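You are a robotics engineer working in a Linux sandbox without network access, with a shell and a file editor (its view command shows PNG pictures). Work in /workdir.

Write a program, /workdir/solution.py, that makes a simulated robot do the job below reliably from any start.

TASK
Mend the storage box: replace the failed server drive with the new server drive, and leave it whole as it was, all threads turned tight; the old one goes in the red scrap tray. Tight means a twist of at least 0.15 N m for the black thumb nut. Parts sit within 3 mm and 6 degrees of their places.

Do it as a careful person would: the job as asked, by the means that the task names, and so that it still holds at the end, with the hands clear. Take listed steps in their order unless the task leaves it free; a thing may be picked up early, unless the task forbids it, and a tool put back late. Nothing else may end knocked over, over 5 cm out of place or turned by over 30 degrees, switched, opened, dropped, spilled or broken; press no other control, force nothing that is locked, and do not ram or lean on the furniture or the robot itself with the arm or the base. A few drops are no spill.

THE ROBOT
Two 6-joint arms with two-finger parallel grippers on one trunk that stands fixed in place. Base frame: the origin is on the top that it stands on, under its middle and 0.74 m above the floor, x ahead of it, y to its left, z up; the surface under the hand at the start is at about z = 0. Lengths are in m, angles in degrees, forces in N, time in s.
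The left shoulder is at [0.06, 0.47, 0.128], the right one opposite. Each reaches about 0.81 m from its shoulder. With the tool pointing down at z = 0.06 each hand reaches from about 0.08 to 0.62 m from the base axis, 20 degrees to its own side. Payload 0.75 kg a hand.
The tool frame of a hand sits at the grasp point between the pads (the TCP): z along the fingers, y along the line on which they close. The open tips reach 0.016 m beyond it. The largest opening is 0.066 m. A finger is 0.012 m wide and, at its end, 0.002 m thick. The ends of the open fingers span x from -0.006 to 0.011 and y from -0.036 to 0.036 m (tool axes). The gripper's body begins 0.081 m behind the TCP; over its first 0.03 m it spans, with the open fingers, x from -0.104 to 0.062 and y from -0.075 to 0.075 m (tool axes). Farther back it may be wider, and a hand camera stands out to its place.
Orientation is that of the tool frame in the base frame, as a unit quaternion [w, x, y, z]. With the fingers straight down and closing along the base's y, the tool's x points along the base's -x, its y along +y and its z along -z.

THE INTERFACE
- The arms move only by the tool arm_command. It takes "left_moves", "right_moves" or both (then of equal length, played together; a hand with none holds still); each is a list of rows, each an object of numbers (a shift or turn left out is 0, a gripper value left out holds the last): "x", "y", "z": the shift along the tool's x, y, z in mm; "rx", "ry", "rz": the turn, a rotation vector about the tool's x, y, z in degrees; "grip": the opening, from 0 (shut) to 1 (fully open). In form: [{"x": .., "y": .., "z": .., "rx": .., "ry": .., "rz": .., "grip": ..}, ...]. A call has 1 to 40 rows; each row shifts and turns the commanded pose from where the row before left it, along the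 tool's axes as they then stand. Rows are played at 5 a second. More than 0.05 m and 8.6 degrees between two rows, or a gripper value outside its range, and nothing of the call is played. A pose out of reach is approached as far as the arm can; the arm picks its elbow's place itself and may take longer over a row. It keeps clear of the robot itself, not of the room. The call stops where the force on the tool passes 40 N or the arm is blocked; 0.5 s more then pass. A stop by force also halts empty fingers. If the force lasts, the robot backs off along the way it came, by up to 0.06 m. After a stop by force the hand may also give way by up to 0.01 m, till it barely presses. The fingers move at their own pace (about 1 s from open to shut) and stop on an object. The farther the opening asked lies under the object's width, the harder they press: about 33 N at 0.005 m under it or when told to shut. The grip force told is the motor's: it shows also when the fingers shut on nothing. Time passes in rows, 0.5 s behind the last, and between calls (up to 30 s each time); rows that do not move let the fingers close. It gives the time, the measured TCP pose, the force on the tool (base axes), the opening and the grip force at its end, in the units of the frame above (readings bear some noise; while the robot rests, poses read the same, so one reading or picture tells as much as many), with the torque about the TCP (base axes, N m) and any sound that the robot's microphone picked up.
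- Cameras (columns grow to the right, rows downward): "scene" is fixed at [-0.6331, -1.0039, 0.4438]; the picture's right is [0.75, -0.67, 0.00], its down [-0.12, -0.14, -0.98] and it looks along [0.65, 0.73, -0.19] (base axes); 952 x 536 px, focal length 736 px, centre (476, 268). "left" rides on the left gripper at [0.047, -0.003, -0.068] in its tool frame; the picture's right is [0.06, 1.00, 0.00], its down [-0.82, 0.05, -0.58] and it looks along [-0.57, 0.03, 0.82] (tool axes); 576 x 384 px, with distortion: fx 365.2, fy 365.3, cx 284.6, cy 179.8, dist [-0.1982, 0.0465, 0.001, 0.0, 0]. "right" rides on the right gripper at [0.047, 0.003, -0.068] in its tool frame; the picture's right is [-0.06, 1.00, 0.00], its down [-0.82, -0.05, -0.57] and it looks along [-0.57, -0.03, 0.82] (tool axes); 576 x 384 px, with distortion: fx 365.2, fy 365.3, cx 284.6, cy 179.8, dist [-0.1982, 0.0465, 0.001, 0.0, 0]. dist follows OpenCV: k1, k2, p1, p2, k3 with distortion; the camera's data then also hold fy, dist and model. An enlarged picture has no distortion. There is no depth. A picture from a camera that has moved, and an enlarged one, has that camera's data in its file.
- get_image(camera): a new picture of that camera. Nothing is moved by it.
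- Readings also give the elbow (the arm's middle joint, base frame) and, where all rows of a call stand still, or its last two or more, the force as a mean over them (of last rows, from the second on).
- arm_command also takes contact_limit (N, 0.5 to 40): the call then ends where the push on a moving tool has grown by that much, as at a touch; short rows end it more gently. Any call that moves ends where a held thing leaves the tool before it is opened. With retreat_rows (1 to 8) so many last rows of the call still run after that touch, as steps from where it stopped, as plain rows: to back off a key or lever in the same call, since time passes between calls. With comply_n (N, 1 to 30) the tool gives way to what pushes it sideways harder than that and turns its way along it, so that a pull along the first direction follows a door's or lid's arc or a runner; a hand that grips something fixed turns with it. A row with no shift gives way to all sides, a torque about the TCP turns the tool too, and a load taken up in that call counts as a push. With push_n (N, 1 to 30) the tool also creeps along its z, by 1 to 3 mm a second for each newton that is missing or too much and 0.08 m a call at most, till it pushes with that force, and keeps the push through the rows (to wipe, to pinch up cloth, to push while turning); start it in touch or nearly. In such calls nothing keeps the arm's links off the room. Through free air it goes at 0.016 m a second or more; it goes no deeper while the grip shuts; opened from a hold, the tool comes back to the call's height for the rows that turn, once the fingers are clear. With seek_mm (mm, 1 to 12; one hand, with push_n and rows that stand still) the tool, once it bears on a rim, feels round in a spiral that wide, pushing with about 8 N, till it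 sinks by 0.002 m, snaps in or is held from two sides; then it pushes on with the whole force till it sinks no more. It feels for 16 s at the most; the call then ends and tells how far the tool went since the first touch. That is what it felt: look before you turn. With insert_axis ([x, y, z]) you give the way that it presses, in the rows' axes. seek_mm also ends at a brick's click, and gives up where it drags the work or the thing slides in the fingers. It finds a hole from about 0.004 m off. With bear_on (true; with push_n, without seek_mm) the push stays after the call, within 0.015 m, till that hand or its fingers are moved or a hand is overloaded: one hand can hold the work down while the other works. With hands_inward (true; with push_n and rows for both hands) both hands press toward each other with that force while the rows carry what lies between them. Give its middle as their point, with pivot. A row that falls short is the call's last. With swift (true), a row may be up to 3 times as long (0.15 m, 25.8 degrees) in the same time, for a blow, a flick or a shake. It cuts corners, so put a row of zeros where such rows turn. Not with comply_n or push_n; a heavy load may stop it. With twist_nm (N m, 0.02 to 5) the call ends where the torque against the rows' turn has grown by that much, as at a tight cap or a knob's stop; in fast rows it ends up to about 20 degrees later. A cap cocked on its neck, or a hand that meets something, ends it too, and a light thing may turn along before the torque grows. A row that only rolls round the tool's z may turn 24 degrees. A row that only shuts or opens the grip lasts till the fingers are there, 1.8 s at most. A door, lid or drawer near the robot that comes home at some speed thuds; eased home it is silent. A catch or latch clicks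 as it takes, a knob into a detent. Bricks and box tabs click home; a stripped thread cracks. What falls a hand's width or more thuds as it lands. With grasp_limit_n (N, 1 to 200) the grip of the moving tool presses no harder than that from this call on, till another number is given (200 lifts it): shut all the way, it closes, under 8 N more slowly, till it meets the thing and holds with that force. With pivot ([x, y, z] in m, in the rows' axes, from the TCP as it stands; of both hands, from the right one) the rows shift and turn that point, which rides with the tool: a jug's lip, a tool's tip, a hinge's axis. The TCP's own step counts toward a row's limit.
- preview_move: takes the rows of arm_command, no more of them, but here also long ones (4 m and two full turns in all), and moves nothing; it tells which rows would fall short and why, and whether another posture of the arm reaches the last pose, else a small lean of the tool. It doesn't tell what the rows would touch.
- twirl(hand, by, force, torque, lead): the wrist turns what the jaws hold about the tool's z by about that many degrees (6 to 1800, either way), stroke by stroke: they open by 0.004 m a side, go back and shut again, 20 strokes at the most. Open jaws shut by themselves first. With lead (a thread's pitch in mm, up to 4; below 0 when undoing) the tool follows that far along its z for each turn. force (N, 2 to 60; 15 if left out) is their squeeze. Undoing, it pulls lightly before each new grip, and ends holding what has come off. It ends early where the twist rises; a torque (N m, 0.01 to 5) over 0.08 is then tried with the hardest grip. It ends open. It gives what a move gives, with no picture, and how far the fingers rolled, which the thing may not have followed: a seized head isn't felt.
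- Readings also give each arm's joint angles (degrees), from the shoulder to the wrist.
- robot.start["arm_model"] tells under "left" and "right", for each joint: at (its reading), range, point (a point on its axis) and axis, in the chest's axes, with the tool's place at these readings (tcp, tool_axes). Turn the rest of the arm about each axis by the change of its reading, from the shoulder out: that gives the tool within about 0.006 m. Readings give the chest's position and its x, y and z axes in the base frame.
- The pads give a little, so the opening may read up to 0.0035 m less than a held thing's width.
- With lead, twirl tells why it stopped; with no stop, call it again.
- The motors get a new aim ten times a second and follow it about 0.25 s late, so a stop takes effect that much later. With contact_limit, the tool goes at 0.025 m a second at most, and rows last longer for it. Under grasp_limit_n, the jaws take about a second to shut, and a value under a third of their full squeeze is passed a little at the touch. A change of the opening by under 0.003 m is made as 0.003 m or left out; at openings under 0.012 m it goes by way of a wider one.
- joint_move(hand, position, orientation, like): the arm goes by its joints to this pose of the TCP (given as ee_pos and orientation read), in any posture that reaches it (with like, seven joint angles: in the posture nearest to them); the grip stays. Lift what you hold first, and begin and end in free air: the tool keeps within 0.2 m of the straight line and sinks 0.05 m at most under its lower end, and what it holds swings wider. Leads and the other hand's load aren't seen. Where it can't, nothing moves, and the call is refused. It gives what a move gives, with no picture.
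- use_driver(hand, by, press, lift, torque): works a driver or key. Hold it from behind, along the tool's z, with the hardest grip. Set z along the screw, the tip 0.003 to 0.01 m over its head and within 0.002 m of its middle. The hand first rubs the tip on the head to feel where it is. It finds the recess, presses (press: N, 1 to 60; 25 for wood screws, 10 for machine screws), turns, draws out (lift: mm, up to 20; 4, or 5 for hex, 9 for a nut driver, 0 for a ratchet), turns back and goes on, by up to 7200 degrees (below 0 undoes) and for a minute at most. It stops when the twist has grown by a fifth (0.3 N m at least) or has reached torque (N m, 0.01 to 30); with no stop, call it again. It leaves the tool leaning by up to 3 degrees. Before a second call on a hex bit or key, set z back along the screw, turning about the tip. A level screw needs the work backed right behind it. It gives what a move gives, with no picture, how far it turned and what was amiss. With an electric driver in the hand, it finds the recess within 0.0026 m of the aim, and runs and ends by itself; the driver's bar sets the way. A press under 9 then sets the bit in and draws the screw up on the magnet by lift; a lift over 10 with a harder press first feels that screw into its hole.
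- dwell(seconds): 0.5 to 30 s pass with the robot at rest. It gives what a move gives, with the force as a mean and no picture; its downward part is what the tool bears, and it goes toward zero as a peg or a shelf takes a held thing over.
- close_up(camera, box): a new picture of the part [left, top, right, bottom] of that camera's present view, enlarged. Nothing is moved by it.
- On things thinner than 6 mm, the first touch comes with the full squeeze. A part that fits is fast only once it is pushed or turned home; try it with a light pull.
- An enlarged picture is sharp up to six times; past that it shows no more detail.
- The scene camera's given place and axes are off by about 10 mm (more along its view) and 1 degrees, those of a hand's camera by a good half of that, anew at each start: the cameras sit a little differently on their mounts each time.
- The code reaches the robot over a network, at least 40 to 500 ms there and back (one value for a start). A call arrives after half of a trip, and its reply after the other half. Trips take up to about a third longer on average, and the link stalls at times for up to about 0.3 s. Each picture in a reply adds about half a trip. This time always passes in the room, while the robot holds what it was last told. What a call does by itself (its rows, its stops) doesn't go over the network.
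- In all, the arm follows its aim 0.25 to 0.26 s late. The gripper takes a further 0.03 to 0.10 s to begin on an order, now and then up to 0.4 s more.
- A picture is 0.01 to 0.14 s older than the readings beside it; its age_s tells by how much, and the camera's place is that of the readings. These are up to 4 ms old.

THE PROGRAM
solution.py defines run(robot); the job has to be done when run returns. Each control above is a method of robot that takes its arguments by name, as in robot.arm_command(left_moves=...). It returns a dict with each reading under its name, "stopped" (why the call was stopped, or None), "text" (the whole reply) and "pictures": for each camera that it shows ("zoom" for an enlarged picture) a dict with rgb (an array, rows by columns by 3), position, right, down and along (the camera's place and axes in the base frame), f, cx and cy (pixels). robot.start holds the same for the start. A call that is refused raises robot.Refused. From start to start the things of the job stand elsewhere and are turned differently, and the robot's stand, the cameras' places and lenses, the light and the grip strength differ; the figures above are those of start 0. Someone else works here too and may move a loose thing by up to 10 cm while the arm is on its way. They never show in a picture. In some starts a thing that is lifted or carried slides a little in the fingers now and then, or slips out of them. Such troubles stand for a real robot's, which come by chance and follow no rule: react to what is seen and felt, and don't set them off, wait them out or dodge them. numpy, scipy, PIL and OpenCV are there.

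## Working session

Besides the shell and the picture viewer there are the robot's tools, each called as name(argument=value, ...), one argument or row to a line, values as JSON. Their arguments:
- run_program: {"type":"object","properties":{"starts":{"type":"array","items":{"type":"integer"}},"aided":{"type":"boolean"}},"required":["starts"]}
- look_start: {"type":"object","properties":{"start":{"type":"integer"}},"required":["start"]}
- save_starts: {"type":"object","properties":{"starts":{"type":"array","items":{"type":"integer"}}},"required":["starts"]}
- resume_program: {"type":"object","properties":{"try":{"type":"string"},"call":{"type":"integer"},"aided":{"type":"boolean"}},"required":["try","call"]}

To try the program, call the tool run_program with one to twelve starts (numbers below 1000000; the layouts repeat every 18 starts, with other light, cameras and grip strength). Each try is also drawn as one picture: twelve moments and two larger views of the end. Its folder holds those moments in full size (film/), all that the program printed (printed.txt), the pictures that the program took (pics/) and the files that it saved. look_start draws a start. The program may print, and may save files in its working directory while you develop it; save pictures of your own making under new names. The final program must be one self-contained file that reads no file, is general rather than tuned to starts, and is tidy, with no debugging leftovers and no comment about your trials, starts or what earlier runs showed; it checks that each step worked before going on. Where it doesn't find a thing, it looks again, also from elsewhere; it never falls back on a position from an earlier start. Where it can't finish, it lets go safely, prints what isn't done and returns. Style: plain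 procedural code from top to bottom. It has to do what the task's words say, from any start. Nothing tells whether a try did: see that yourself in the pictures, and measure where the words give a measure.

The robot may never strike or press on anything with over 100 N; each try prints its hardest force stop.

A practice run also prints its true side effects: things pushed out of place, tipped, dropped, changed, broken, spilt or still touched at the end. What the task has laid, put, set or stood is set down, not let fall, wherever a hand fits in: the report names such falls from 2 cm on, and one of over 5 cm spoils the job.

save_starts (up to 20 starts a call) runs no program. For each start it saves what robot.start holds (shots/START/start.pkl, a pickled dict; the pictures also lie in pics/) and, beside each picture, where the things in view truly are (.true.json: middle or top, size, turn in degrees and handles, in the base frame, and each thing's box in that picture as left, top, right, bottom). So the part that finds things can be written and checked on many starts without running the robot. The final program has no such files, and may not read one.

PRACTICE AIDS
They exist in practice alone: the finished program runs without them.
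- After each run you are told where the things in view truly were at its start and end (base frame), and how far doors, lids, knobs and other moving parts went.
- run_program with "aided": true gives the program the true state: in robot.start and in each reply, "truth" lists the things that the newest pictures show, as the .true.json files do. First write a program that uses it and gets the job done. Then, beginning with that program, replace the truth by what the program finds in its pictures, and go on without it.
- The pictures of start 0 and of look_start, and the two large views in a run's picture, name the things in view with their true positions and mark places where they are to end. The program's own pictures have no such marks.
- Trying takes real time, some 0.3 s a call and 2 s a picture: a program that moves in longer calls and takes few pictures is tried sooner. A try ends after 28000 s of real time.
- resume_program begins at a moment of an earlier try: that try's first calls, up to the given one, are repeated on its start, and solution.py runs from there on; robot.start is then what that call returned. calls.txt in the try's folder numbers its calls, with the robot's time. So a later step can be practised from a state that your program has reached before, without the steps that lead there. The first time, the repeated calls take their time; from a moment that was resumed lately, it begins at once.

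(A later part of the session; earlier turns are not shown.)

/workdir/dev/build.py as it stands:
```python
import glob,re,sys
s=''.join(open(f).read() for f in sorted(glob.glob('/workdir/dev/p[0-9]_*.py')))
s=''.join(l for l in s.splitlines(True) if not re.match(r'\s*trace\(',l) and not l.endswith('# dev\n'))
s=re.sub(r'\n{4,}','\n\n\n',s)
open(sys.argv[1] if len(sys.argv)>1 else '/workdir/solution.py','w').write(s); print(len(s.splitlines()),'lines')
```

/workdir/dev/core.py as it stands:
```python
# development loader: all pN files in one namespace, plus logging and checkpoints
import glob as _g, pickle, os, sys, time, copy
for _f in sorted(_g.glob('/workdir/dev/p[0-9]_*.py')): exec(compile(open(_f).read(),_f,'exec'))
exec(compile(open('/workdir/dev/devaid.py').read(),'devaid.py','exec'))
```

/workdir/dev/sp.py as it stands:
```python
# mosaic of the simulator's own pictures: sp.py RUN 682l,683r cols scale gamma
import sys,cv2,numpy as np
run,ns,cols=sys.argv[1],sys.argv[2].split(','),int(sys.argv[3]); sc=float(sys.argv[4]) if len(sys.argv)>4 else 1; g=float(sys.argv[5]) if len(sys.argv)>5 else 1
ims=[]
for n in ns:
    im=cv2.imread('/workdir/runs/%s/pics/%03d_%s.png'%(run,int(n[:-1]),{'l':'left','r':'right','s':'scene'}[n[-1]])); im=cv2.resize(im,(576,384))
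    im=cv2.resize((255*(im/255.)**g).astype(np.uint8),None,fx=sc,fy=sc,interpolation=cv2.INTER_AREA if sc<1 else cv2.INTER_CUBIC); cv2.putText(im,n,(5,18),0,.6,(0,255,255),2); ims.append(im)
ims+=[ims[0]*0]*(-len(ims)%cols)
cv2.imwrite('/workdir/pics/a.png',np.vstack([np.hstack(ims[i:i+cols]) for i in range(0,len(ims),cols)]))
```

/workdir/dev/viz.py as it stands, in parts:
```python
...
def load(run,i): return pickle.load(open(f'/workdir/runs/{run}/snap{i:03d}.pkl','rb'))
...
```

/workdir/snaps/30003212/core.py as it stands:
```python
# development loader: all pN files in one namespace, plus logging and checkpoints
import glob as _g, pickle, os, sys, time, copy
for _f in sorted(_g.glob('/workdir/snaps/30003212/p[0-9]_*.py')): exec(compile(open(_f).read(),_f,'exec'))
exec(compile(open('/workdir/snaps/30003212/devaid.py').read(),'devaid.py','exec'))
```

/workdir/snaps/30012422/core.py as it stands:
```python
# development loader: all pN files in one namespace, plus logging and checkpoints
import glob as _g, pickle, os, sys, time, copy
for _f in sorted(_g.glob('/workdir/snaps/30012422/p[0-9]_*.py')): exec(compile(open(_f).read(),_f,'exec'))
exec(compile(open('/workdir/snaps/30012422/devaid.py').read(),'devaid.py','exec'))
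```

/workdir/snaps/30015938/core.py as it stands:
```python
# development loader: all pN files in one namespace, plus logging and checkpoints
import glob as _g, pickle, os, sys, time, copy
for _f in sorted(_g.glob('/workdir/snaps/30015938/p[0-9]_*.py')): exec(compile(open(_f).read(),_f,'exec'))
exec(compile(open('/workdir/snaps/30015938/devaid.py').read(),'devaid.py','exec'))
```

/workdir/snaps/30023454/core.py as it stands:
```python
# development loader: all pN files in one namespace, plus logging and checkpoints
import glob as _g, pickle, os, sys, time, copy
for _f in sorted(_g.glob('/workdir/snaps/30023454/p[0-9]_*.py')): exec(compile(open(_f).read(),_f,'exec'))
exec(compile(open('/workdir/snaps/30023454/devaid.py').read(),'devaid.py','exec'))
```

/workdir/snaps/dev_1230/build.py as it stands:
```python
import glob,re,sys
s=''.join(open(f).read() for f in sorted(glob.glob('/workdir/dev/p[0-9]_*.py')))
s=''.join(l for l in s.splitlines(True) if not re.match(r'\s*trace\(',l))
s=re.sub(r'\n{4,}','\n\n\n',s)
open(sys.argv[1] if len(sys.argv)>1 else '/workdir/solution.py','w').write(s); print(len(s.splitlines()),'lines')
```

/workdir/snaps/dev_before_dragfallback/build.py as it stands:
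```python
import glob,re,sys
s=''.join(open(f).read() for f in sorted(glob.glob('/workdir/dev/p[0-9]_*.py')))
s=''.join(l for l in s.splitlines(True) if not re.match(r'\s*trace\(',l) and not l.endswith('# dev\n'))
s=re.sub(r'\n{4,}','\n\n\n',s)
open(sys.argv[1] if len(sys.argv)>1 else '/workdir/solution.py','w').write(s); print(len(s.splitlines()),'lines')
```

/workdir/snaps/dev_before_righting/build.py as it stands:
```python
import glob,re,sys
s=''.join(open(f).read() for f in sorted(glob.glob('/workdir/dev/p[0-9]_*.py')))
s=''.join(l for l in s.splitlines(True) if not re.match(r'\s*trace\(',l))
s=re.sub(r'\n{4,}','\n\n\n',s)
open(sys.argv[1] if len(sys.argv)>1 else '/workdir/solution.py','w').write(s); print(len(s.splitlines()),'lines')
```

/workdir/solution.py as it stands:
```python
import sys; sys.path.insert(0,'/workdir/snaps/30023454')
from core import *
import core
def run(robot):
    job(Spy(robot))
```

View /workdir/pics/a.png

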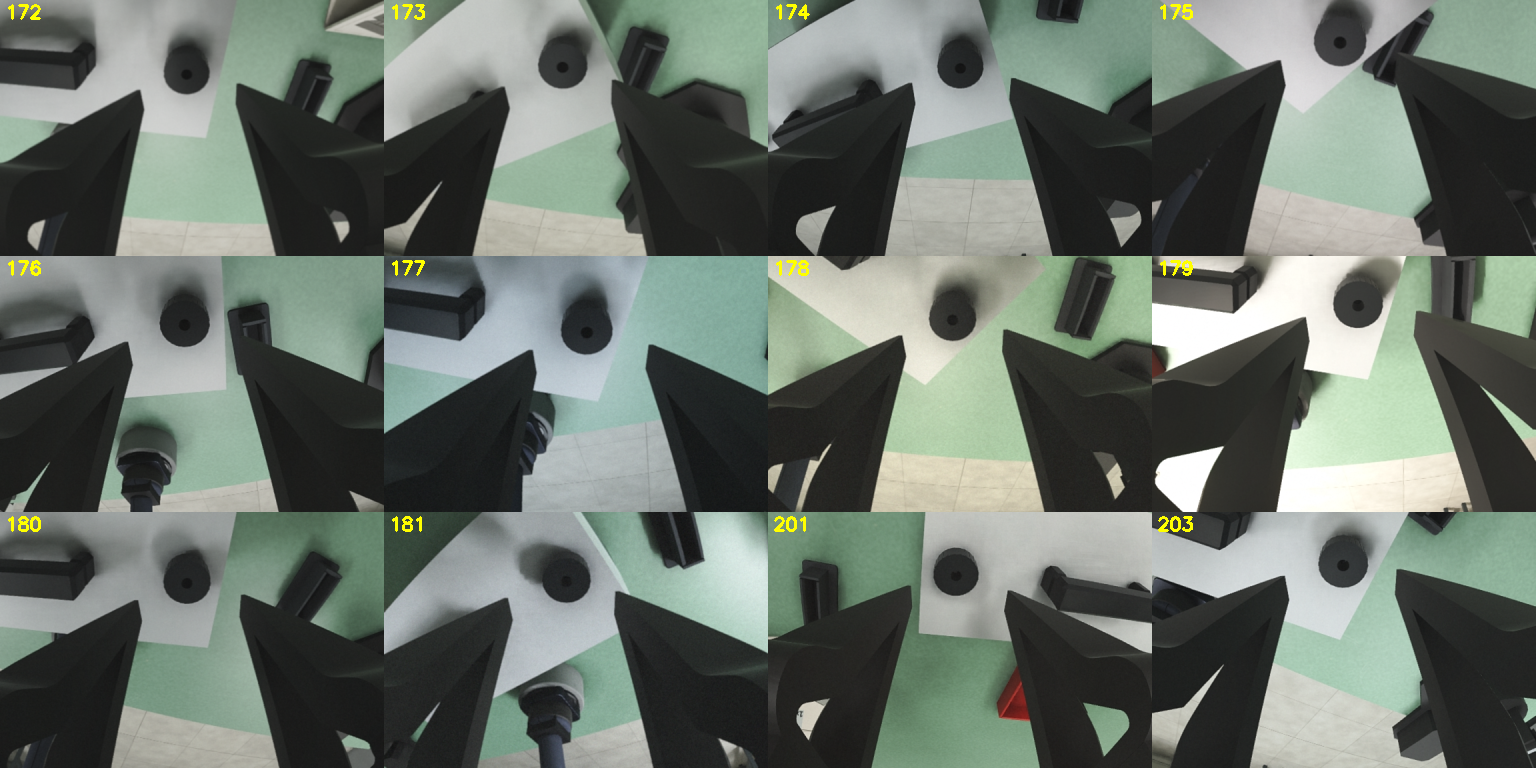

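```bash
cd /workdir/runs; n=$(grep -n "^ *unhook" 082_start175/trace.txt | head -1 | cut -d: -f1); sed -n "$((n-4)),$((n+32))p" 082_start175/trace.txt | cut -c1-190; n=$(grep -n "^ *unhook" 082_start203/trace.txt | head -1 | cut -d: -f1); sed -n "$((n-2)),$((n+6))p" 082_start203/trace.txt | cut -c1-190
```

```text
  = settle right . -> 0.6808 [ 0.5  0.5  1.   0.2 -0.1 -0.1] #280
  = line right (328 -360 102 y180 t10) -> None [-0.3  0.6  2.9] F[-0.8  0.6  1.8] w13.4 #281
  > let_go right hood #281
   pic 70 r hood 1.00 n116 e1.00 [-0.3 -8.2 -1.3  0.1 -0.2  0.3] 
   unhook [-0.2 -7.9 -0.9  0.1 -0.2  0.3]
   pic 71 r hood 0.98 n113 e0.97 [-1.1 -0.4  0.3 -0.5 -0.1  0.1] 
   pic 72 r hood 0.94 n131 e0.90 [-0.3 -7.7 -0.  -0.1 -0.   0.6] 
   unhook [-0.2 -6.8  0.  -0.1 -0.   0.6]
   pic 73 r hood 0.56 n65 e0.37 [-23.9   9.1   1.1  -0.2   1.    1.3] REJECTED
   pic 74 r hood 0.96 n135 e0.94 [-0.1  9.8 -0.3  0.7  0.1  0.7] 
   unhook [ 0.4 10.4 -0.4  0.6  0.1  0.7]
   pic 75 r hood 0.52 n58 e0.24 [14.5  6.4 -0.4 -0.2 -0.2  1.9] REJECTED
   pic 76 r hood 0.50 n68 e0.20 [13.9  6.4 -0.5 -0.2 -0.3  1.8] REJECTED
   unhook [-0. -0. -0.  0.  0.  0.]
   pic 77 r hood 0.55 n62 e0.28 [ 7.4  6.2 -0.2 -0.1 -0.1  1.8] REJECTED
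   pic 78 r hood 0.58 n79 e0.37 [-24.4   4.5   1.1  -0.8   0.7   2.3] REJECTED
   unhook [-0. -0. -0.  0.  0.  0.]
   pic 79 r hood 0.50 n55 e0.29 [-23.7   0.2   0.7  -0.5   0.4   1.5] REJECTED
   pic 80 r hood 0.61 n71 e0.35 [-27.1  -0.    0.   -0.1  -0.    1.2] REJECTED
   unhook [-0. -0. -0.  0.  0.  0.]
   pic 81 r hood 0.90 n106 e0.86 [-9.5  5.7  0.3  0.2  0.1 -1.2] 
   = line right (327 -354 154 y-179 t21) -> None [-11.    2.2   1.2] F[-2.7 -1.8 -1.1] w45.2 #336
  pic 82 r hood 0.99 n109 e0.99 [-0.3 -0.1  0.5  0.1  0.  -0.1] 
 TRUTH step chassis[ 0 -1  0] hood[-2 -3  0] tray[ 0 -1 -1] new drive[-2  0  0] left nut[ 4 -5  0] right nut[-116 -828    0] at [0.487, 0.306, 0.008]
 CHECKPOINT call 338
 ==== STEP 5  #338 t620
 ==== STEP 6 taking off the fan bridge #338 t620
 > fetch bridge . #338
  = choose_grasp bridge (279 -38 131 y-116 t0) -> right (0 0 20 y-0 t0) (279 -38 131 y-116 t0)  #338
  > locate bridge right #338
    = line right (316 -351 166 y-179 t32) -> None [-6.   2.6 -1.6] F[ 1.9 -0.6  2.2] w45.2 #339
    = line right (338 -146 236 y-60 t25) -> None [-2.3  0.5  0.4] F[-1.  -1.1 -0.8] w66.0 #341
   = travel right (338 -146 236 y-60 t25) -> None [-2.3  0.5  0.4] F[-1.  -1.1 -0.8] w66.0 #341
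   pic 83 r chassis 0.66 n374 e0.61 [ 0.8  0.7 -0.7  0.2 -0.2  0.3] REJECTED
   = travel right (184 -115 236 y-140 t25) -> None [-1.1 -3.4 -5.5] F[ 0.5 -3.5 -2. ] w66.0 #343
   pic 84 r chassis 0.63 n344 e0.53 [-0.2 -0.2 -0.2  0.3  0.1  0.4] REJECTED
   > identify chassis . 0 #344
  > let_go left hood #273
   pic 70 l hood 0.43 n51 e0.32 [-2.5 -1.7 -3.7 -0.2  2.7 -1.2] REJECTED
   unhook [-0.  0.  0.  0.  0.  0.]
   pic 71 l hood 1.00 n122 e1.00 [-2.2  1.8 -0.5 -0.4  0.4  2.6] 
   pic 72 l hood 1.00 n148 e1.00 [-0.4  0.2 -0.1 -0.  -0.1  0.1] 
   unhook [-0.4  0.1 -0.1 -0.  -0.1  0.1]
   = line left (513 335 150 y-60 t8) -> None [ 0.5 -0.5 -2.1] F[ 3.7 -0.7  1.6] w44.3 #285
  pic 73 l hood 1.00 n135 e1.00 [-0.4  0.4  3.4 -0.6  0.4 -0. ] 
 TRUTH step chassis[ 1 -5 -1] hood[ 1 -5  1] tray[ 0 -3  0] new drive[-2 -1  0] left nut[ 3 -4  0] right nut[-7 -2  0]
```

```bash
cd /workdir/runs; python3 - <<'E'
import json,glob
for r in ('075_start203',):
    calls=[l.split() for l in open(r+'/calls.txt') if l.strip()]
    fs=sorted(glob.glob(r+'/pics/*.json'),key=lambda f:int(f.split('/')[-1].split('_')[0]))
    fs=[f for f in fs if 'true' not in f]
    print(len(fs),len(calls),calls[:3])
    out=[]
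    for f in fs:
        j=json.load(open(f)); n=f.split('/')[-1][:-5]
        out.append('%s(%d %d %d)'%(n.replace('_left','l').replace('_right','r').replace('_scene','s'),*[1000*v for v in j['position']]))
    print(' '.join(out[45:]))
E
```

```text
183 780 [['1', '1.9', 's', 'arm_command'], ['2', '6.6', 's', 'arm_command'], ['3', '8.5', 's', 'arm_command']]
143l(182 26 237) 151l(181 25 238) 160l(183 25 238) 175l(183 26 238) 189l(182 26 240) 201l(301 355 121) 206l(301 362 130) 211r(71 -158 407) 213r(161 -61 289) 216r(164 -65 261) 220r(165 -66 239) 223r(165 -66 240) 231r(165 -66 240) 236r(165 -66 241) 242r(165 -66 241) 249r(165 -66 242) 255r(165 -66 243) 267r(165 -66 244) 280r(165 -67 244) 294r(290 -615 126) 300r(286 -616 129) 304l(345 134 333) 306l(148 29 272) 308l(149 27 247) 316l(149 28 227) 319l(146 28 326) 323l(545 279 195) 327l(547 278 162) 331l(548 277 205) 334l(304 99 273) 336l(146 13 262) 338l(149 14 235) 341l(149 15 214) 344l(148 14 255) 349l(304 602 129) 355l(305 602 138) 360l(186 -68 358) 362l(148 15 247) 364l(149 15 221) 366l(149 14 199) 369l(148 13 254) 373l(593 614 114) 379l(595 616 126) 383r(121 -216 273) 386l(211 121 274) 390r(121 -214 275) 393r(242 -33 196) 397r(240 -33 168) 400r(240 -32 146) 406r(240 -33 256) 410r(314 50 196) 412r(314 46 165) 419r(315 46 190) 423r(229 -333 202) 427r(209 -187 216) 430r(209 -189 189) 434r(208 -190 166) 437r(208 -190 207) 443r(110 -44 286) 444l(199 222 246) 449r(113 -44 243) 450l(199 222 247) 456r(114 -42 226) 457l(199 222 247) 463l(581 605 239) 466l(599 617 134) 469l(597 616 104) 471l(597 615 85) 474l(596 615 120) 479l(147 14 265) 480r(106 -290 186) 484l(146 12 244) 485r(106 -290 186) 489l(147 14 233) 490r(106 -290 186) 494l(147 15 249) 495r(105 -290 186) 499l(376 567 245) 503l(307 602 140) 506l(305 601 111) 511l(305 600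 89) 517l(378 567 243) 520l(306 600 139) 523l(306 600 111) 525l(306 600 90) 528l(305 599 129) 536l(150 11 249) 537r(0 -146 421) 541l(149 14 245) 542r(0 -146 421) 551l(149 13 236) 552r(0 -146 421) 556l(148 13 261) 557r(0 -146 421) 563l(289 241 293) 565l(548 279 202) 568l(549 280 182) 571l(549 280 159) 574l(549 279 195) 579l(147 25 322) 580r(111 -266 254) 583l(149 26 241) 584r(111 -266 253) 592l(147 24 226) 593r(112 -266 253) 596l(147 26 224) 599l(146 27 272) 600r(112 -266 253) 604l(381 396 251) 607l(304 359 135) 610l(301 361 107) 612l(302 361 86) 615l(303 361 127) 617l(133 13 260) 630l(136 12 255) 644l(136 11 236) 652l(136 11 237) 663l(135 12 235) 670l(135 12 235) 679l(136 11 234) 686l(135 12 234) 705l(136 11 234) 721l(136 13 232) 729l(111 30 271) 733r(336 -664 249) 737r(286 -616 140) 739r(285 -615 109) 741r(286 -615 88) 744r(286 -616 127) 748r(210 -83 266) 764r(208 -85 245) 772r(208 -84 243) 780r(209 -84 244) 787r(208 -83 243) 797r(209 -84 242) 806r(209 -83 241) 828r(208 -83 240) 836r(212 -89 281)
```

```bash
cd /workdir/dev; python3 sp.py 075_start203 503l,506l,511l,520l,523l,525l 3 0.85 0.8; python3 - <<'E'
import json
for n in (344,349,355,503,506,511,517,520,523,525,528):
    j=json.load(open('/workdir/runs/075_start203/pics/%03d_left.json'%n)); print(n,j['position'],j['along'])
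L=[l.split() for l in open('/workdir/runs/075_start203/calls.txt')]
print(' '.join('%s:%s%s'%(l[0],l[1],'P' if l[3]!='arm_command' else '') for l in L[462:500]))
E
grep -n "pick left bridge" -A22 ../runs/082_start203/trace.txt | tail -24 | cut -c1-170; sed -n '/^def park/,/^def [a-z_]*(/p' p7_plan.py
```

```text
344 [0.1484, 0.014, 0.2556] [0.1961, -0.538, -0.8198]
349 [0.3047, 0.6025, 0.129] [0.5437, 0.0618, -0.837]
355 [0.3053, 0.6021, 0.138] [0.549, 0.0664, -0.8332]
503 [0.3074, 0.6023, 0.14] [0.5485, 0.067, -0.8334]
506 [0.3056, 0.6011, 0.1112] [0.5522, 0.0623, -0.8314]
511 [0.3056, 0.6006, 0.0897] [0.5544, 0.0557, -0.8304]
517 [0.3786, 0.5677, 0.2431] [-0.2557, 0.3442, -0.9034]
520 [0.3062, 0.6009, 0.1399] [0.5476, 0.0625, -0.8343]
523 [0.3064, 0.6008, 0.1118] [0.5588, 0.0586, -0.8273]
525 [0.3066, 0.6004, 0.0903] [0.5545, 0.0538, -0.8304]
528 [0.3052, 0.5998, 0.1294] [0.5506, 0.0645, -0.8323]
463:1001.9 464:1005.4 465:1011.8 466:1012.0P 467:1017.7 468:1020.0 469:1020.3P 470:1023.0 471:1024.3 472:1024.5P 473:1026.8 474:1027.0P 475:1029.1 476:1032.3 477:1032.5P 478:1037.8 479:1042.3 480:1043.7 481:1046.4 482:1052.0 483:1053.9 484:1054.1P 485:1054.4P 486:1056.7 487:1058.0 488:1060.2 489:1060.4P 490:1060.7P 491:1062.9 492:1064.2 493:1065.5 494:1066.8 495:1068.2 496:1069.6 497:1077.6 498:1079.3 499:1079.5P 500:1079.8P
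--
601:  > pick left bridge (0 0 20 y180 t0) #460
602-   > reach_for left bridge (0 0 20 y180 t0) #460
603-     = line left (349 625 71 y-178 t0) -> None [ 1.1 -1.7  0.5] F[ 1.6  2.  -1.8] w65.9 #462
604-    = travel left (349 625 71 y-178 t0) -> None [ 1.1 -1.7  0.5] F[ 1.6  2.  -1.8] w65.9 #462
605-    pic 123 l bridge 0.95 n189 e0.89 [-1.7 -0.4  1.4  0.1 -0.2 -0.2] 
606-    = line left (348 624 43 y-178 t0) -> None [ 0.8 -0.6  0.9] F[ 0.3 -0.3 -0.5] w65.9 #464
607-    = settle left . -> 0.7535 [ 0.8 -0.6  0.9  0.1 -0.2 -0.4] #464
608-    pic 124 l bridge 0.89 n220 e0.82 [-0.9 -0.1  1.1  0.1 -0.  -0. ] 
609-    = line left (347 624 21 y-178 t0) -> None [0.7 1.6 1. ] F[ 0.9 -0.6 -0.3] w65.9 #466
610-    = settle left . -> 0.3663 [-0.1 -0.1  0.2 -0.3  0.   0.1] #467
611-    pic 125 l bridge 0.89 n238 e0.89 [-0.7 -0.   1.   0.1 -0.1  0.1] 
612-   = close_on left bridge -> None F[0.2 0.4 0.1] w49.1 #469
613-   = line left (347 624 62 y-178 t0) -> None [-2.2 -0.9 -0.3] F[-2.2 -0.6 -1.9] w49.1 #470
614-    pic 126 l bridge 0.90 n216 e0.89 [-0.4  0.6  0.8 -0.1 -0.   0.2] 
615-    pic 126 l bridge 0.90 n216 e0.89 [-0.5  0.6  0.8 -0.1 -0.   0.2] 
616-   = check_hold bridge . -> None off seat [-619.1  278.1  -89.     0.1   -0.2   83.9] #471
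617- = travel left (160 -31 188 y98 t0) -> None [ 2.   1.  -2.3] F[-1.6  7.4 -3.7] w49.1 #472
618- > watch left bridge 1 #472
619-  = travel right (306 -159 317 y-40 t25) -> None [ 2.2  0.  -5.8] F[-1.2 -1.4 -2.2] w65.9 #473
620-  pic 127 l bridge 0.89 n206 e0.89 [-0.1 -0.1 -2.9 -0.1  0.7 -0.1] 
621-  pic 128 r bridge 0.88 n91 e0.85 [-1.4  0.   0.6 -0.  -0.1 -0.3] 
622-  pic 127 l bridge 0.89 n207 e0.89 [-0.1 -0.1 -3.  -0.1  0.7 -0.1] 
623-  pic 128 r bridge 0.88 n91 e0.84 [-1.8  0.   0.8 -0.  -0.  -0.2] 
def park(hand):
    """Draw a hand back; if the other arm bars its way, that goes first."""
    if np.linalg.norm(gap(where(hand), rest_pose(hand))[:3]) > 30:
        if not riders(OTHER[hand]) and not route(hand, rest_pose(hand)):
            travel(OTHER[hand], rest_pose(OTHER[hand]), FULL_OPENING)
        travel(hand, rest_pose(hand), FULL_OPENING)


def viewpoints(hand, target, distance, leans):
```

View /workdir/pics/a.png

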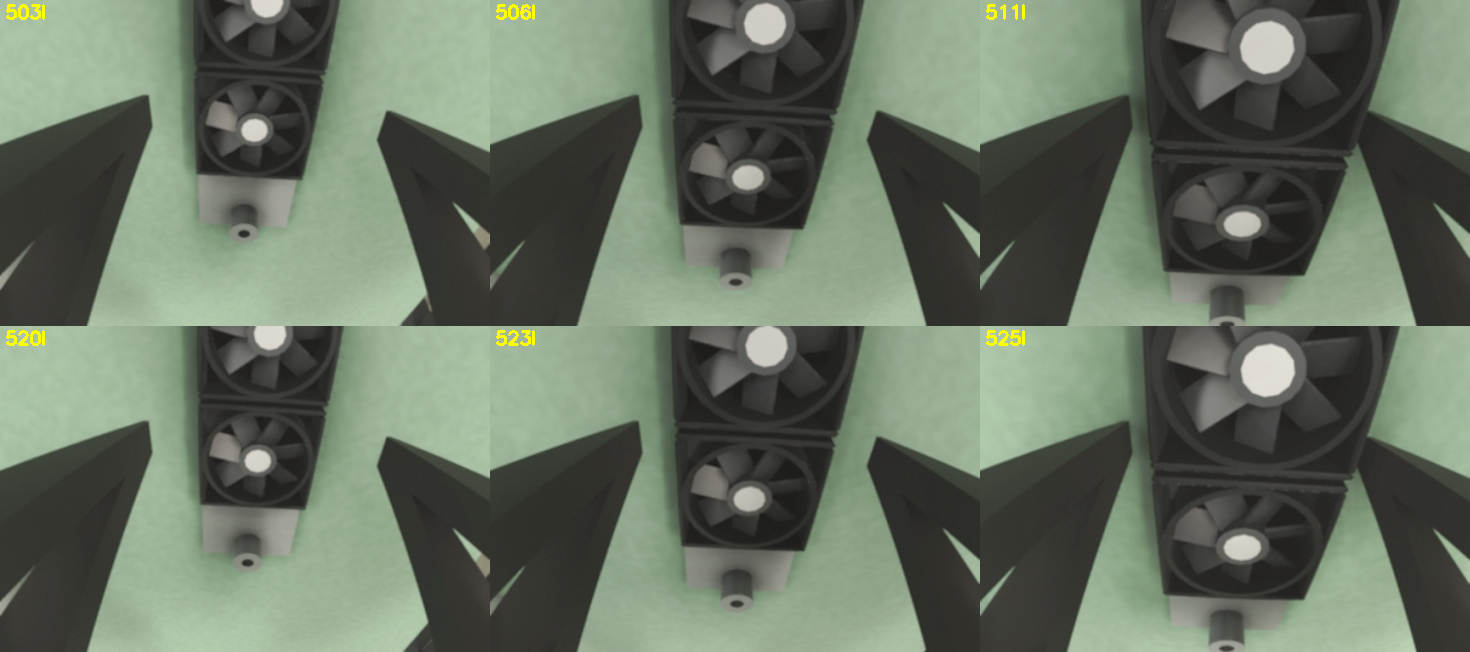

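```bash
cd /workdir/runs; grep -n -B7 -A4 "passed its limit" 061_start124/trace.txt | cut -c1-220 | head -30;  python3 - <<'E'
L=[l.split() for l in open('/workdir/runs/075_start203/calls.txt')]
k=[i for i,l in enumerate(L) if l[3]!='arm_command']
import glob
fs=sorted(glob.glob('/workdir/runs/075_start203/pics/*.png'),key=lambda f:int(f.split('/')[-1].split('_')[0]))
fs=[f.split('/')[-1] for f in fs]
print(fs[:5],len(fs),len(k))
fs=[f for f in fs if not f.startswith('000')]
i=fs.index('511_left.png'); print(i, L[k[i]], [ (f,L[kk][0]) for f,kk in zip(fs,k)][i-3:i+5])
c=k[i]
print(' '.join('%s:%s%s'%(l[0],l[1],'P' if l[3]!='arm_command' else '') for l in L[c-9:c+22]))
E
```

```text
861-   pic 170 r right nut 0.91 n59 e0.86 [ 0.1 -0.1 -0.1 -0.   0.1 -0. ] 
862-   pic 170 r right nut 0.92 n60 e0.86 [ 0.1 -0.1 -0.1 -0.   0.1  0. ] 
863-   pic 170 r chassis 0.93 n68 e0.89 [ 1.   0.4  0.2  0.  -0.1  0.1] 
864-  = check_hold right nut . -> None off seat [  1.8  -0.8  33.8   1.7  -0.2 -28.4] #702
865-  = line right (229 -184 181 y29 t0) -> None [-0.1 -0.   0.3] F[-0.3 -0.1 -1.4] w22.4 #703
866-  = settle right . -> 0.8363 [-0.1 -0.   1.3 -0.2 -0.1  0.3] #703
867-  = line right (229 -184 177 y29 t0) -> None [0.7 0.5 1. ] F[-1.  -1.5 -0.7] w22.4 #704
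868:  [705 STOPPED] stopped in row 3 (right hand): the force on the tool passed its limit at 44 N (the readings are from after the stop); the commanded pose is now the measured one
869:  [705 arm_command] stops so far: 1, the hardest at 44 N | stopped in row 3 (right hand): the force on the tool passed its limit at 44 N (the readings are from after the stop); the commanded pose is now the measured 
870- TROUBLE the right nut has slipped out of the fingers ['screw_on', 'g', 'start_nut', 'play', 'command', 'command']
871- TRUTH trouble chassis[ 1  4 -1] hood[ 2  4 -1] bridge[1 5 0] tray[-2  1 -1] left nut[-1  6  0] right nut[-50 -35   5] at [0.282, -0.148, 0.159]
872- > free_hands #706
873-  [707 arm_command] stops so far: 1, the hardest at 44 N
['000_scene.png', '000_left.png', '000_right.png', '008_left.png', '010_left.png'] 183 180
122 ['460', '996.4', 's', 'get_image'] [('499_left.png', '449'), ('503_left.png', '452'), ('506_left.png', '455'), ('511_left.png', '460'), ('517_left.png', '466'), ('520_left.png', '469'), ('523_left.png', '472'), ('525_left.png', '474')]
451:985.6 452:985.8P 453:988.4 454:989.7 455:989.9P 456:992.2 457:993.6 458:995.0 459:996.2 460:996.4P 461:997.9 462:999.0 463:1001.9 464:1005.4 465:1011.8 466:1012.0P 467:1017.7 468:1020.0 469:1020.3P 470:1023.0 471:1024.3 472:1024.5P 473:1026.8 474:1027.0P 475:1029.1 476:1032.3 477:1032.5P 478:1037.8 479:1042.3 480:1043.7 481:1046.4
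```

```bash
cd /workdir; python3 dev/build.py; wc -l solution.py; awk 'length>120' solution.py | wc -l; grep -n "trace\|DEV\|# dev\|open(\|truth\|pickle\|/workdir" solution.py | head; python3 -c "import ast;ast.parse(open('solution.py').read())"; python3 -m pyflakes solution.py 2>&1 | head; diff safe_03.py solution.py; head -30 solution.py; cp solution.py cand_04.py
```

```text
2410 lines
2410 solution.py
0
python3.13: No module named pyflakes
1899,1900c1899,1901
<     """Open the fingers by stages; a pad that has caught on the handle and drags it along is scraped off lengthwise."""
<     for opening, force in ((0.03, 12), (0.042, 15), (0.054, 18), (0.066, 20)):
---
>     """Open the fingers; if a pad has caught on the handle and drags it along, hold the part down and pull it off."""
>     T = where(hand)
>     for attempt, force in enumerate(range(15, 27, 2)):
1902c1903
<         set_grip(hand, opening)
---
>         set_grip(hand, 0.044 if attempt else 0.03)
1904c1905
<         dragged = not see(picture(hand), name, 0.6) or abs(offset(before, where(name), [0, 0, 0.1])[1]) > 3.5
---
>         dragged = not see(picture(hand), name, 0.75) or abs(offset(before, where(name), [0, 0, 0.1])[1]) > 3.5
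1907,1911c1908,1918
<         T, shifts = where(hand), np.outer(np.sin(np.linspace(0, 2 * np.pi, 13)), 0.014 * before[:3, 0])
<         path = [readings_for(hand, frame(shift) @ T) + leaning_on(hand, [0, 0, -force]) for shift in shifts]
<         play(hand, path + [readings_for(hand, T)], free=False)
<         loosen(name, [8, 3, 0.5, 0.5, 0.5, 2])
<         see(picture(hand), name, 0.6)
---
>         set_grip(hand, 0.03)
>         bear(hand, readings_for(hand, T), -force)
>         set_grip(hand, 0.052)
>         if attempt:  # scrape it off lengthwise as well
>             shifts = np.outer(np.sin(np.linspace(0, 2 * np.pi, 13)), 0.014 * before[:3, 0])
>             lean = leaning_on(hand, [0, 0, -force])
>             play(hand, [readings_for(hand, frame(shift) @ T) + lean for shift in shifts], free=False)
>         set_grip(hand, 0.03)
>         bear(hand, readings_for(hand, T), 0)
>         loosen(name, [4, 5, 0.5, 0.5, 0.5, 2])
>         see(picture(hand), name, 0.75)
1917c1924
<     if name == "hood" and name not in S["fallen"]:
---
>     if name == "hood" and not owner and name not in S["fallen"]:
"""Replace the failed drive of the storage box and put the box together again.

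The hand cameras do all the finding. Every picture is matched against edge models of the parts, and a
Kalman filter keeps both the places of the parts and the errors of the arms' readings up to date.
Lengths are in metres and angles in degrees; small offsets are six numbers in millimetres and degrees.
"""
import itertools

import cv2
import numpy as np
from scipy.spatial.transform import Rotation

SIDE = {"left": 1, "right": -1}
OTHER = {"left": "right", "right": "left"}
UPPER_ARM, FOREARM, HAND, ELBOW_BEND = 0.30594, 0.3, 0.1998, 11.31
JOINT_LOW = np.array([-100, -95, 27, -150, 12, -171])
JOINT_HIGH = np.array([100, 66, 165, 150, 122, 171])
ORIGIN = np.zeros(3)

S = {}  # all that the program knows during a run


class Trouble(Exception):
    """A step could not be done."""


# ---------------------------------------------------------------- geometry

def rot(vector):
    return cv2.Rodrigues(np.radians(np.asarray(vector, float)))[0]
```

run_program(
  starts=[212,213,214,215,216,217,218,219,220,221,222,223],
)

```text
start 212: the program ran to its end; ended at 1630 s after 817 calls; force stops 1, the hardest at 40 N; side effects: none; picture: runs/083_start212/film.png
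truly, at the start (base frame, m): storage box chassis middle [0.278, -0.048, 0.079], turned -98.0 degrees; storage box hood middle [0.278, -0.048, 0.125], turned -98.0 degrees; new server drive middle [0.158, -0.195, 0.054], turned -90.0 degrees; black thumb nut middle [0.291, 0.041, 0.158], turned -98.0 degrees; black thumb nut middle [0.266, -0.137, 0.158], turned -98.0 degrees; scrap tray top [0.237, 0.192, 0.004], turned 2.0 degrees; red scrap tray middle [0.237, 0.192, 0.018], turned 2.0 degrees; leaflet middle [0.548, -0.227, 0.133], turned -106.0 degrees
truly, at the end (base frame, m): storage box chassis middle [0.279, -0.048, 0.079], turned -98.0 degrees; storage box hood middle [0.278, -0.049, 0.125], turned -98.0 degrees; black thumb nut middle [0.291, 0.041, 0.158], turned -37.0 degrees; black thumb nut middle [0.267, -0.137, 0.158], turned 143.0 degrees; failed server drive middle [0.222, 0.159, 0.054], turned 2.0 degrees; scrap tray top [0.237, 0.192, 0.004], turned 2.0 degrees; red scrap tray middle [0.237, 0.192, 0.018], turned 2.0 degrees; leaflet middle [0.548, -0.227, 0.133], turned -106.0 degrees
Trouble: the bridge isn't where it was
Trouble: the bridge has slipped out of the fingers
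Trouble: the left arm was stopped: stopped in row 14 (left hand): the force on the tool passed its limit at 40 N (the readings are from after the stop); the commanded pose is now the measured one
The box is mended.

start 213: the program ran to its end; ended at 1672 s after 784 calls; force stops 0; side effects: none; picture: runs/083_start213/film.png
truly, at the start (base frame, m): storage box chassis middle [0.224, -0.052, 0.079], turned -116.0 degrees; storage box hood middle [0.224, -0.052, 0.125], turned -116.0 degrees; new server drive middle [0.258, -0.245, 0.054], turned -90.0 degrees; black thumb nut middle [0.263, 0.029, 0.158], turned -116.0 degrees; black thumb nut middle [0.185, -0.133, 0.158], turned -116.0 degrees; scrap tray top [0.293, 0.245, 0.004], turned -90.0 degrees; red scrap tray middle [0.293, 0.245, 0.018], turned -90.0 degrees; leaflet middle [0.538, -0.4, 0.133], turned -104.0 degrees
truly, at the end (base frame, m): storage box chassis middle [0.224, -0.052, 0.079], turned -116.0 degrees; storage box hood middle [0.223, -0.052, 0.125], turned -116.0 degrees; black thumb nut middle [0.263, 0.029, 0.158], turned -81.0 degrees; black thumb nut middle [0.185, -0.133, 0.158], turned 151.0 degrees; failed server drive middle [0.293, 0.244, 0.054], turned -90.0 degrees; scrap tray top [0.295, 0.244, 0.004], turned -90.0 degrees; leaflet middle [0.538, -0.4, 0.133], turned -104.0 degrees; red scrap tray middle [0.295, 0.244, 0.018], turned -90.0 degrees
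Trouble: the bridge isn't where it was
The box is mended.

start 214: the program ran to its end; ended at 1661 s after 801 calls; force stops 0; side effects: none; picture: runs/083_start214/film.png
truly, at the start (base frame, m): storage box chassis middle [0.276, -0.109, 0.079], turned -123.0 degrees; storage box hood middle [0.276, -0.109, 0.125], turned -123.0 degrees; new server drive middle [0.208, -0.345, 0.054], turned -90.0 degrees; black thumb nut middle [0.325, -0.033, 0.158], turned -123.0 degrees; black thumb nut middle [0.227, -0.185, 0.158], turned -123.0 degrees; scrap tray top [0.243, 0.145, 0.004], turned -90.0 degrees; leaflet middle [0.589, -0.359, 0.133], turned -84.0 degrees
truly, at the end (base frame, m): storage box chassis middle [0.276, -0.11, 0.079], turned -123.0 degrees; storage box hood middle [0.275, -0.109, 0.125], turned -123.0 degrees; black thumb nut middle [0.325, -0.034, 0.158], turned -80.0 degrees; black thumb nut middle [0.227, -0.185, 0.158], turned 126.0 degrees; failed server drive middle [0.208, 0.123, 0.054], turned 0.0 degrees; scrap tray top [0.243, 0.145, 0.004], turned -90.0 degrees; leaflet middle [0.589, -0.359, 0.133], turned -84.0 degrees; red scrap tray middle [0.243, 0.145, 0.018], turned -90.0 degrees
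The box is mended.

start 215: the program ran to its end; ended at 1615 s after 746 calls; force stops 1, the hardest at 40 N; side effects: none; picture: runs/083_start215/film.png
truly, at the start (base frame, m): storage box chassis middle [0.193, -0.048, 0.079], turned -111.0 degrees; storage box hood middle [0.193, -0.048, 0.125], turned -111.0 degrees; new server drive middle [0.108, -0.245, 0.054], turned -90.0 degrees; black thumb nut middle [0.225, 0.036, 0.158], turned -111.0 degrees; black thumb nut middle [0.161, -0.132, 0.158], turned -111.0 degrees; scrap tray top [0.143, 0.245, 0.004], turned -90.0 degrees; leaflet middle [0.453, -0.325, 0.133], turned -99.0 degrees; red scrap tray middle [0.143, 0.245, 0.018], turned -90.0 degrees
truly, at the end (base frame, m): storage box chassis middle [0.193, -0.048, 0.079], turned -111.0 degrees; storage box hood middle [0.192, -0.048, 0.125], turned -111.0 degrees; black thumb nut middle [0.225, 0.036, 0.158], turned -90.0 degrees; black thumb nut middle [0.161, -0.132, 0.158], turned 152.0 degrees; failed server drive middle [0.142, 0.242, 0.054], turned -45.0 degrees; scrap tray top [0.143, 0.245, 0.004], turned -90.0 degrees; leaflet middle [0.453, -0.325, 0.133], turned -99.0 degrees; red scrap tray middle [0.143, 0.245, 0.018], turned -90.0 degrees
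Trouble: the left arm was stopped: stopped in row 1 (left hand): the force on the tool passed its limit at 40 N (the readings are from after the stop); the commanded pose is now the measured one
The box is mended.

start 216: the program ran to its end; ended at 1554 s after 801 calls; force stops 0; side effects: none; picture: runs/083_start216/film.png
truly, at the start (base frame, m): storage box chassis middle [0.154, 0.017, 0.079], turned -76.0 degrees; storage box hood middle [0.154, 0.017, 0.125], turned -76.0 degrees; new server drive middle [0.158, -0.245, 0.054], turned -90.0 degrees; black thumb nut middle [0.132, 0.105, 0.158], turned -76.0 degrees; black thumb nut middle [0.176, -0.07, 0.158], turned -76.0 degrees; red scrap tray middle [0.193, 0.245, 0.018], turned -90.0 degrees; leaflet middle [0.457, -0.28, 0.133], turned -93.0 degrees
truly, at the end (base frame, m): storage box chassis middle [0.154, 0.017, 0.079], turned -76.0 degrees; storage box hood middle [0.153, 0.017, 0.125], turned -76.0 degrees; black thumb nut middle [0.132, 0.105, 0.158], turned -69.0 degrees; black thumb nut middle [0.176, -0.07, 0.159], turned 138.0 degrees; failed server drive middle [0.192, 0.244, 0.054], turned -89.0 degrees; leaflet middle [0.457, -0.28, 0.133], turned -93.0 degrees; red scrap tray middle [0.193, 0.244, 0.018], turned -90.0 degrees
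Trouble: the bar isn't where it was
The box is mended.

start 217: the program ran to its end; ended at 1931 s after 828 calls; force stops 1, the hardest at 40 N; side effects: none; picture: runs/083_start217/film.png
truly, at the start (base frame, m): storage box chassis middle [0.199, -0.046, 0.079], turned -81.0 degrees; storage box hood middle [0.199, -0.046, 0.125], turned -81.0 degrees; new server drive middle [0.158, -0.245, 0.054], turned -90.0 degrees; black thumb nut middle [0.185, 0.043, 0.158], turned -81.0 degrees; black thumb nut middle [0.212, -0.135, 0.158], turned -81.0 degrees; scrap tray top [0.193, 0.245, 0.004], turned -90.0 degrees; leaflet middle [0.51, -0.297, 0.133], turned -104.0 degrees; red scrap tray middle [0.193, 0.245, 0.018], turned -90.0 degrees
truly, at the end (base frame, m): storage box chassis middle [0.199, -0.046, 0.079], turned -81.0 degrees; storage box hood middle [0.198, -0.047, 0.125], turned -81.0 degrees; black thumb nut middle [0.186, 0.043, 0.158], turned -70.0 degrees; black thumb nut middle [0.213, -0.135, 0.158], turned 146.0 degrees; failed server drive middle [0.192, 0.245, 0.054], turned -90.0 degrees; scrap tray top [0.193, 0.245, 0.004], turned -90.0 degrees; leaflet middle [0.51, -0.297, 0.133], turned -104.0 degrees; red scrap tray middle [0.193, 0.245, 0.018], turned -90.0 degrees
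Trouble: the left nut sits askew in the fingers
The box is mended.

start 218: the program ran to its end; ended at 1811 s after 870 calls; force stops 0; side effects: none; picture: runs/083_start218/film.png
truly, at the start (base frame, m): storage box chassis middle [0.211, -0.114, 0.079], turned -58.0 degrees; storage box hood middle [0.211, -0.114, 0.125], turned -58.0 degrees; new server drive middle [0.208, -0.345, 0.054], turned -90.0 degrees; black thumb nut middle [0.163, -0.038, 0.158], turned -58.0 degrees; black thumb nut middle [0.259, -0.19, 0.158], turned -58.0 degrees; scrap tray top [0.243, 0.145, 0.004], turned -90.0 degrees; leaflet middle [0.574, -0.297, 0.133], turned -111.0 degrees
truly, at the end (base frame, m): storage box chassis middle [0.209, -0.116, 0.079], turned -58.0 degrees; storage box hood middle [0.208, -0.117, 0.125], turned -58.0 degrees; black thumb nut middle [0.161, -0.04, 0.158], turned -12.0 degrees; black thumb nut middle [0.256, -0.193, 0.158], turned 170.0 degrees; failed server drive middle [0.208, 0.124, 0.054], turned 0.0 degrees; leaflet middle [0.574, -0.297, 0.133], turned -111.0 degrees; red scrap tray middle [0.243, 0.145, 0.018], turned -90.0 degrees
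Trouble: the right nut has slipped out of the fingers
The box is mended.

start 219: the program ran to its end; ended at 1562 s after 783 calls; force stops 0; side effects: none; picture: runs/083_start219/film.png
truly, at the start (base frame, m): storage box chassis middle [0.113, 0.199, 0.079], turned -82.0 degrees; storage box hood middle [0.113, 0.199, 0.125], turned -82.0 degrees; new server drive middle [0.258, -0.045, 0.054], turned -90.0 degrees; black thumb nut middle [0.1, 0.288, 0.158], turned -82.0 degrees; black thumb nut middle [0.125, 0.11, 0.158], turned -82.0 degrees; scrap tray top [0.33, 0.337, 0.004], turned -89.0 degrees; red scrap tray middle [0.33, 0.337, 0.018], turned -89.0 degrees; leaflet middle [0.461, -0.166, 0.133], turned -75.0 degrees
truly, at the end (base frame, m): storage box chassis middle [0.112, 0.199, 0.079], turned -82.0 degrees; storage box hood middle [0.112, 0.199, 0.125], turned -82.0 degrees; black thumb nut middle [0.1, 0.288, 0.158], turned -111.0 degrees; black thumb nut middle [0.125, 0.11, 0.159], turned -148.0 degrees; failed server drive middle [0.328, 0.339, 0.054], turned -89.0 degrees; red scrap tray middle [0.33, 0.337, 0.018], turned -89.0 degrees; leaflet middle [0.461, -0.166, 0.133], turned -75.0 degrees
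Trouble: the left nut isn't where it was
Trouble: the right nut sits askew in the fingers
The box is mended.

start 220: the program ran to its end; ended at 1559 s after 776 calls; force stops 0; side effects: none; picture: runs/083_start220/film.png
truly, at the start (base frame, m): storage box chassis middle [0.222, -0.031, 0.079], turned -152.0 degrees; storage box hood middle [0.222, -0.031, 0.125], turned -152.0 degrees; new server drive middle [0.158, -0.245, 0.054], turned -90.0 degrees; black thumb nut middle [0.301, 0.01, 0.158], turned -152.0 degrees; black thumb nut middle [0.142, -0.073, 0.158], turned -152.0 degrees; scrap tray top [0.193, 0.245, 0.004], turned -90.0 degrees; red scrap tray middle [0.193, 0.245, 0.018], turned -90.0 degrees; leaflet middle [0.562, -0.26, 0.133], turned -77.0 degrees
truly, at the end (base frame, m): storage box chassis middle [0.222, -0.031, 0.079], turned -151.0 degrees; storage box hood middle [0.221, -0.03, 0.125], turned -151.0 degrees; black thumb nut middle [0.301, 0.012, 0.158], turned -120.0 degrees; black thumb nut middle [0.143, -0.074, 0.158], turned 15.0 degrees; failed server drive middle [0.194, 0.246, 0.054], turned -90.0 degrees; scrap tray top [0.194, 0.244, 0.004], turned -90.0 degrees; red scrap tray middle [0.194, 0.244, 0.018], turned -90.0 degrees; leaflet middle [0.562, -0.26, 0.133], turned -77.0 degrees
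Trouble: the right nut has slipped out of the fingers
Trouble: the bridge has slipped out of the fingers
The box is mended.

start 221: the program ran to its end; ended at 1426 s after 732 calls; force stops 0; side effects: none; picture: runs/083_start221/film.png
truly, at the start (base frame, m): storage box chassis middle [0.161, -0.027, 0.079], turned -82.0 degrees; storage box hood middle [0.161, -0.027, 0.125], turned -82.0 degrees; new server drive middle [0.258, -0.195, 0.054], turned -90.0 degrees; black thumb nut middle [0.148, 0.062, 0.158], turned -82.0 degrees; black thumb nut middle [0.174, -0.116, 0.158], turned -82.0 degrees; scrap tray top [0.36, 0.135, 0.004], turned -180.0 degrees; red scrap tray middle [0.36, 0.135, 0.018], turned -180.0 degrees; leaflet middle [0.494, -0.255, 0.133], turned -76.0 degrees
truly, at the end (base frame, m): storage box chassis middle [0.162, -0.026, 0.079], turned -82.0 degrees; storage box hood middle [0.161, -0.027, 0.125], turned -82.0 degrees; black thumb nut middle [0.149, 0.063, 0.158], turned -34.0 degrees; black thumb nut middle [0.175, -0.116, 0.158], turned 152.0 degrees; failed server drive middle [0.379, 0.099, 0.054], turned 135.0 degrees; scrap tray top [0.36, 0.135, 0.004], turned -180.0 degrees; leaflet middle [0.494, -0.255, 0.133], turned -76.0 degrees
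The box is mended.

start 222: the program ran to its end; ended at 1528 s after 758 calls; force stops 0; side effects: none; picture: runs/083_start222/film.png
truly, at the start (base frame, m): storage box chassis middle [0.146, -0.011, 0.079], turned -74.0 degrees; storage box hood middle [0.146, -0.011, 0.125], turned -74.0 degrees; new server drive middle [0.108, -0.245, 0.054], turned -90.0 degrees; black thumb nut middle [0.121, 0.075, 0.158], turned -74.0 degrees; black thumb nut middle [0.171, -0.098, 0.158], turned -74.0 degrees; scrap tray top [0.143, 0.245, 0.004], turned -90.0 degrees; leaflet middle [0.396, -0.327, 0.133], turned -98.0 degrees; red scrap tray middle [0.143, 0.245, 0.018], turned -90.0 degrees
truly, at the end (base frame, m): storage box chassis middle [0.147, -0.011, 0.079], turned -74.0 degrees; storage box hood middle [0.146, -0.011, 0.125], turned -74.0 degrees; black thumb nut middle [0.121, 0.075, 0.158], turned -23.0 degrees; black thumb nut middle [0.172, -0.098, 0.158], turned -168.0 degrees; failed server drive middle [0.14, 0.246, 0.054], turned -90.0 degrees; scrap tray top [0.143, 0.245, 0.004], turned -90.0 degrees; leaflet middle [0.396, -0.327, 0.133], turned -98.0 degrees; red scrap tray middle [0.143, 0.245, 0.018], turned -90.0 degrees
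The box is mended.

start 223: the program ran to its end; ended at 1651 s after 832 calls; force stops 0; side effects: none; picture: runs/083_start223/film.png
truly, at the start (base frame, m): storage box chassis middle [0.182, 0.002, 0.079], turned -46.0 degrees; storage box hood middle [0.182, 0.002, 0.125], turned -46.0 degrees; new server drive middle [0.258, -0.145, 0.054], turned -90.0 degrees; black thumb nut middle [0.119, 0.067, 0.158], turned -46.0 degrees; black thumb nut middle [0.244, -0.062, 0.158], turned -46.0 degrees; scrap tray top [0.334, 0.23, 0.004], turned -98.0 degrees; red scrap tray middle [0.334, 0.23, 0.018], turned -98.0 degrees; leaflet middle [0.519, -0.181, 0.133], turned -71.0 degrees
truly, at the end (base frame, m): storage box chassis middle [0.181, 0.001, 0.079], turned -47.0 degrees; storage box hood middle [0.182, 0.001, 0.125], turned -47.0 degrees; black thumb nut middle [0.12, 0.067, 0.158], turned -6.0 degrees; black thumb nut middle [0.243, -0.064, 0.158], turned -169.0 degrees; failed server drive middle [0.333, 0.231, 0.054], turned -97.0 degrees; scrap tray top [0.334, 0.23, 0.004], turned -98.0 degrees; red scrap tray middle [0.334, 0.23, 0.018], turned -98.0 degrees; leaflet middle [0.519, -0.181, 0.133], turned -71.0 degrees
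Trouble: the right nut sits askew in the fingers
The box is mended.
```

```bash
cd /workdir; cmp solution.py cand_04.py && cp solution.py safe_04.py; cd dev; export OMP_NUM_THREADS=1 OPENBLAS_NUM_THREADS=1; python3 - <<'E'
import glob,cv2,numpy as np
ims=[]
for d in sorted(glob.glob('/workdir/runs/083_*')):
    im=cv2.imread(sorted(glob.glob(d+'/film/*.png'))[-1]); h,w=im.shape[:2]
    im=cv2.resize(im,(512,int(512*h/w)),interpolation=cv2.INTER_AREA); cv2.putText(im,d.split('start')[-1],(5,18),0,.6,(0,0,255),2); ims.append(im)
cv2.imwrite('/workdir/pics/a.png',np.vstack([np.hstack(ims[i:i+3]) for i in range(0,12,3)]))
E
```

```text
(no output)
```

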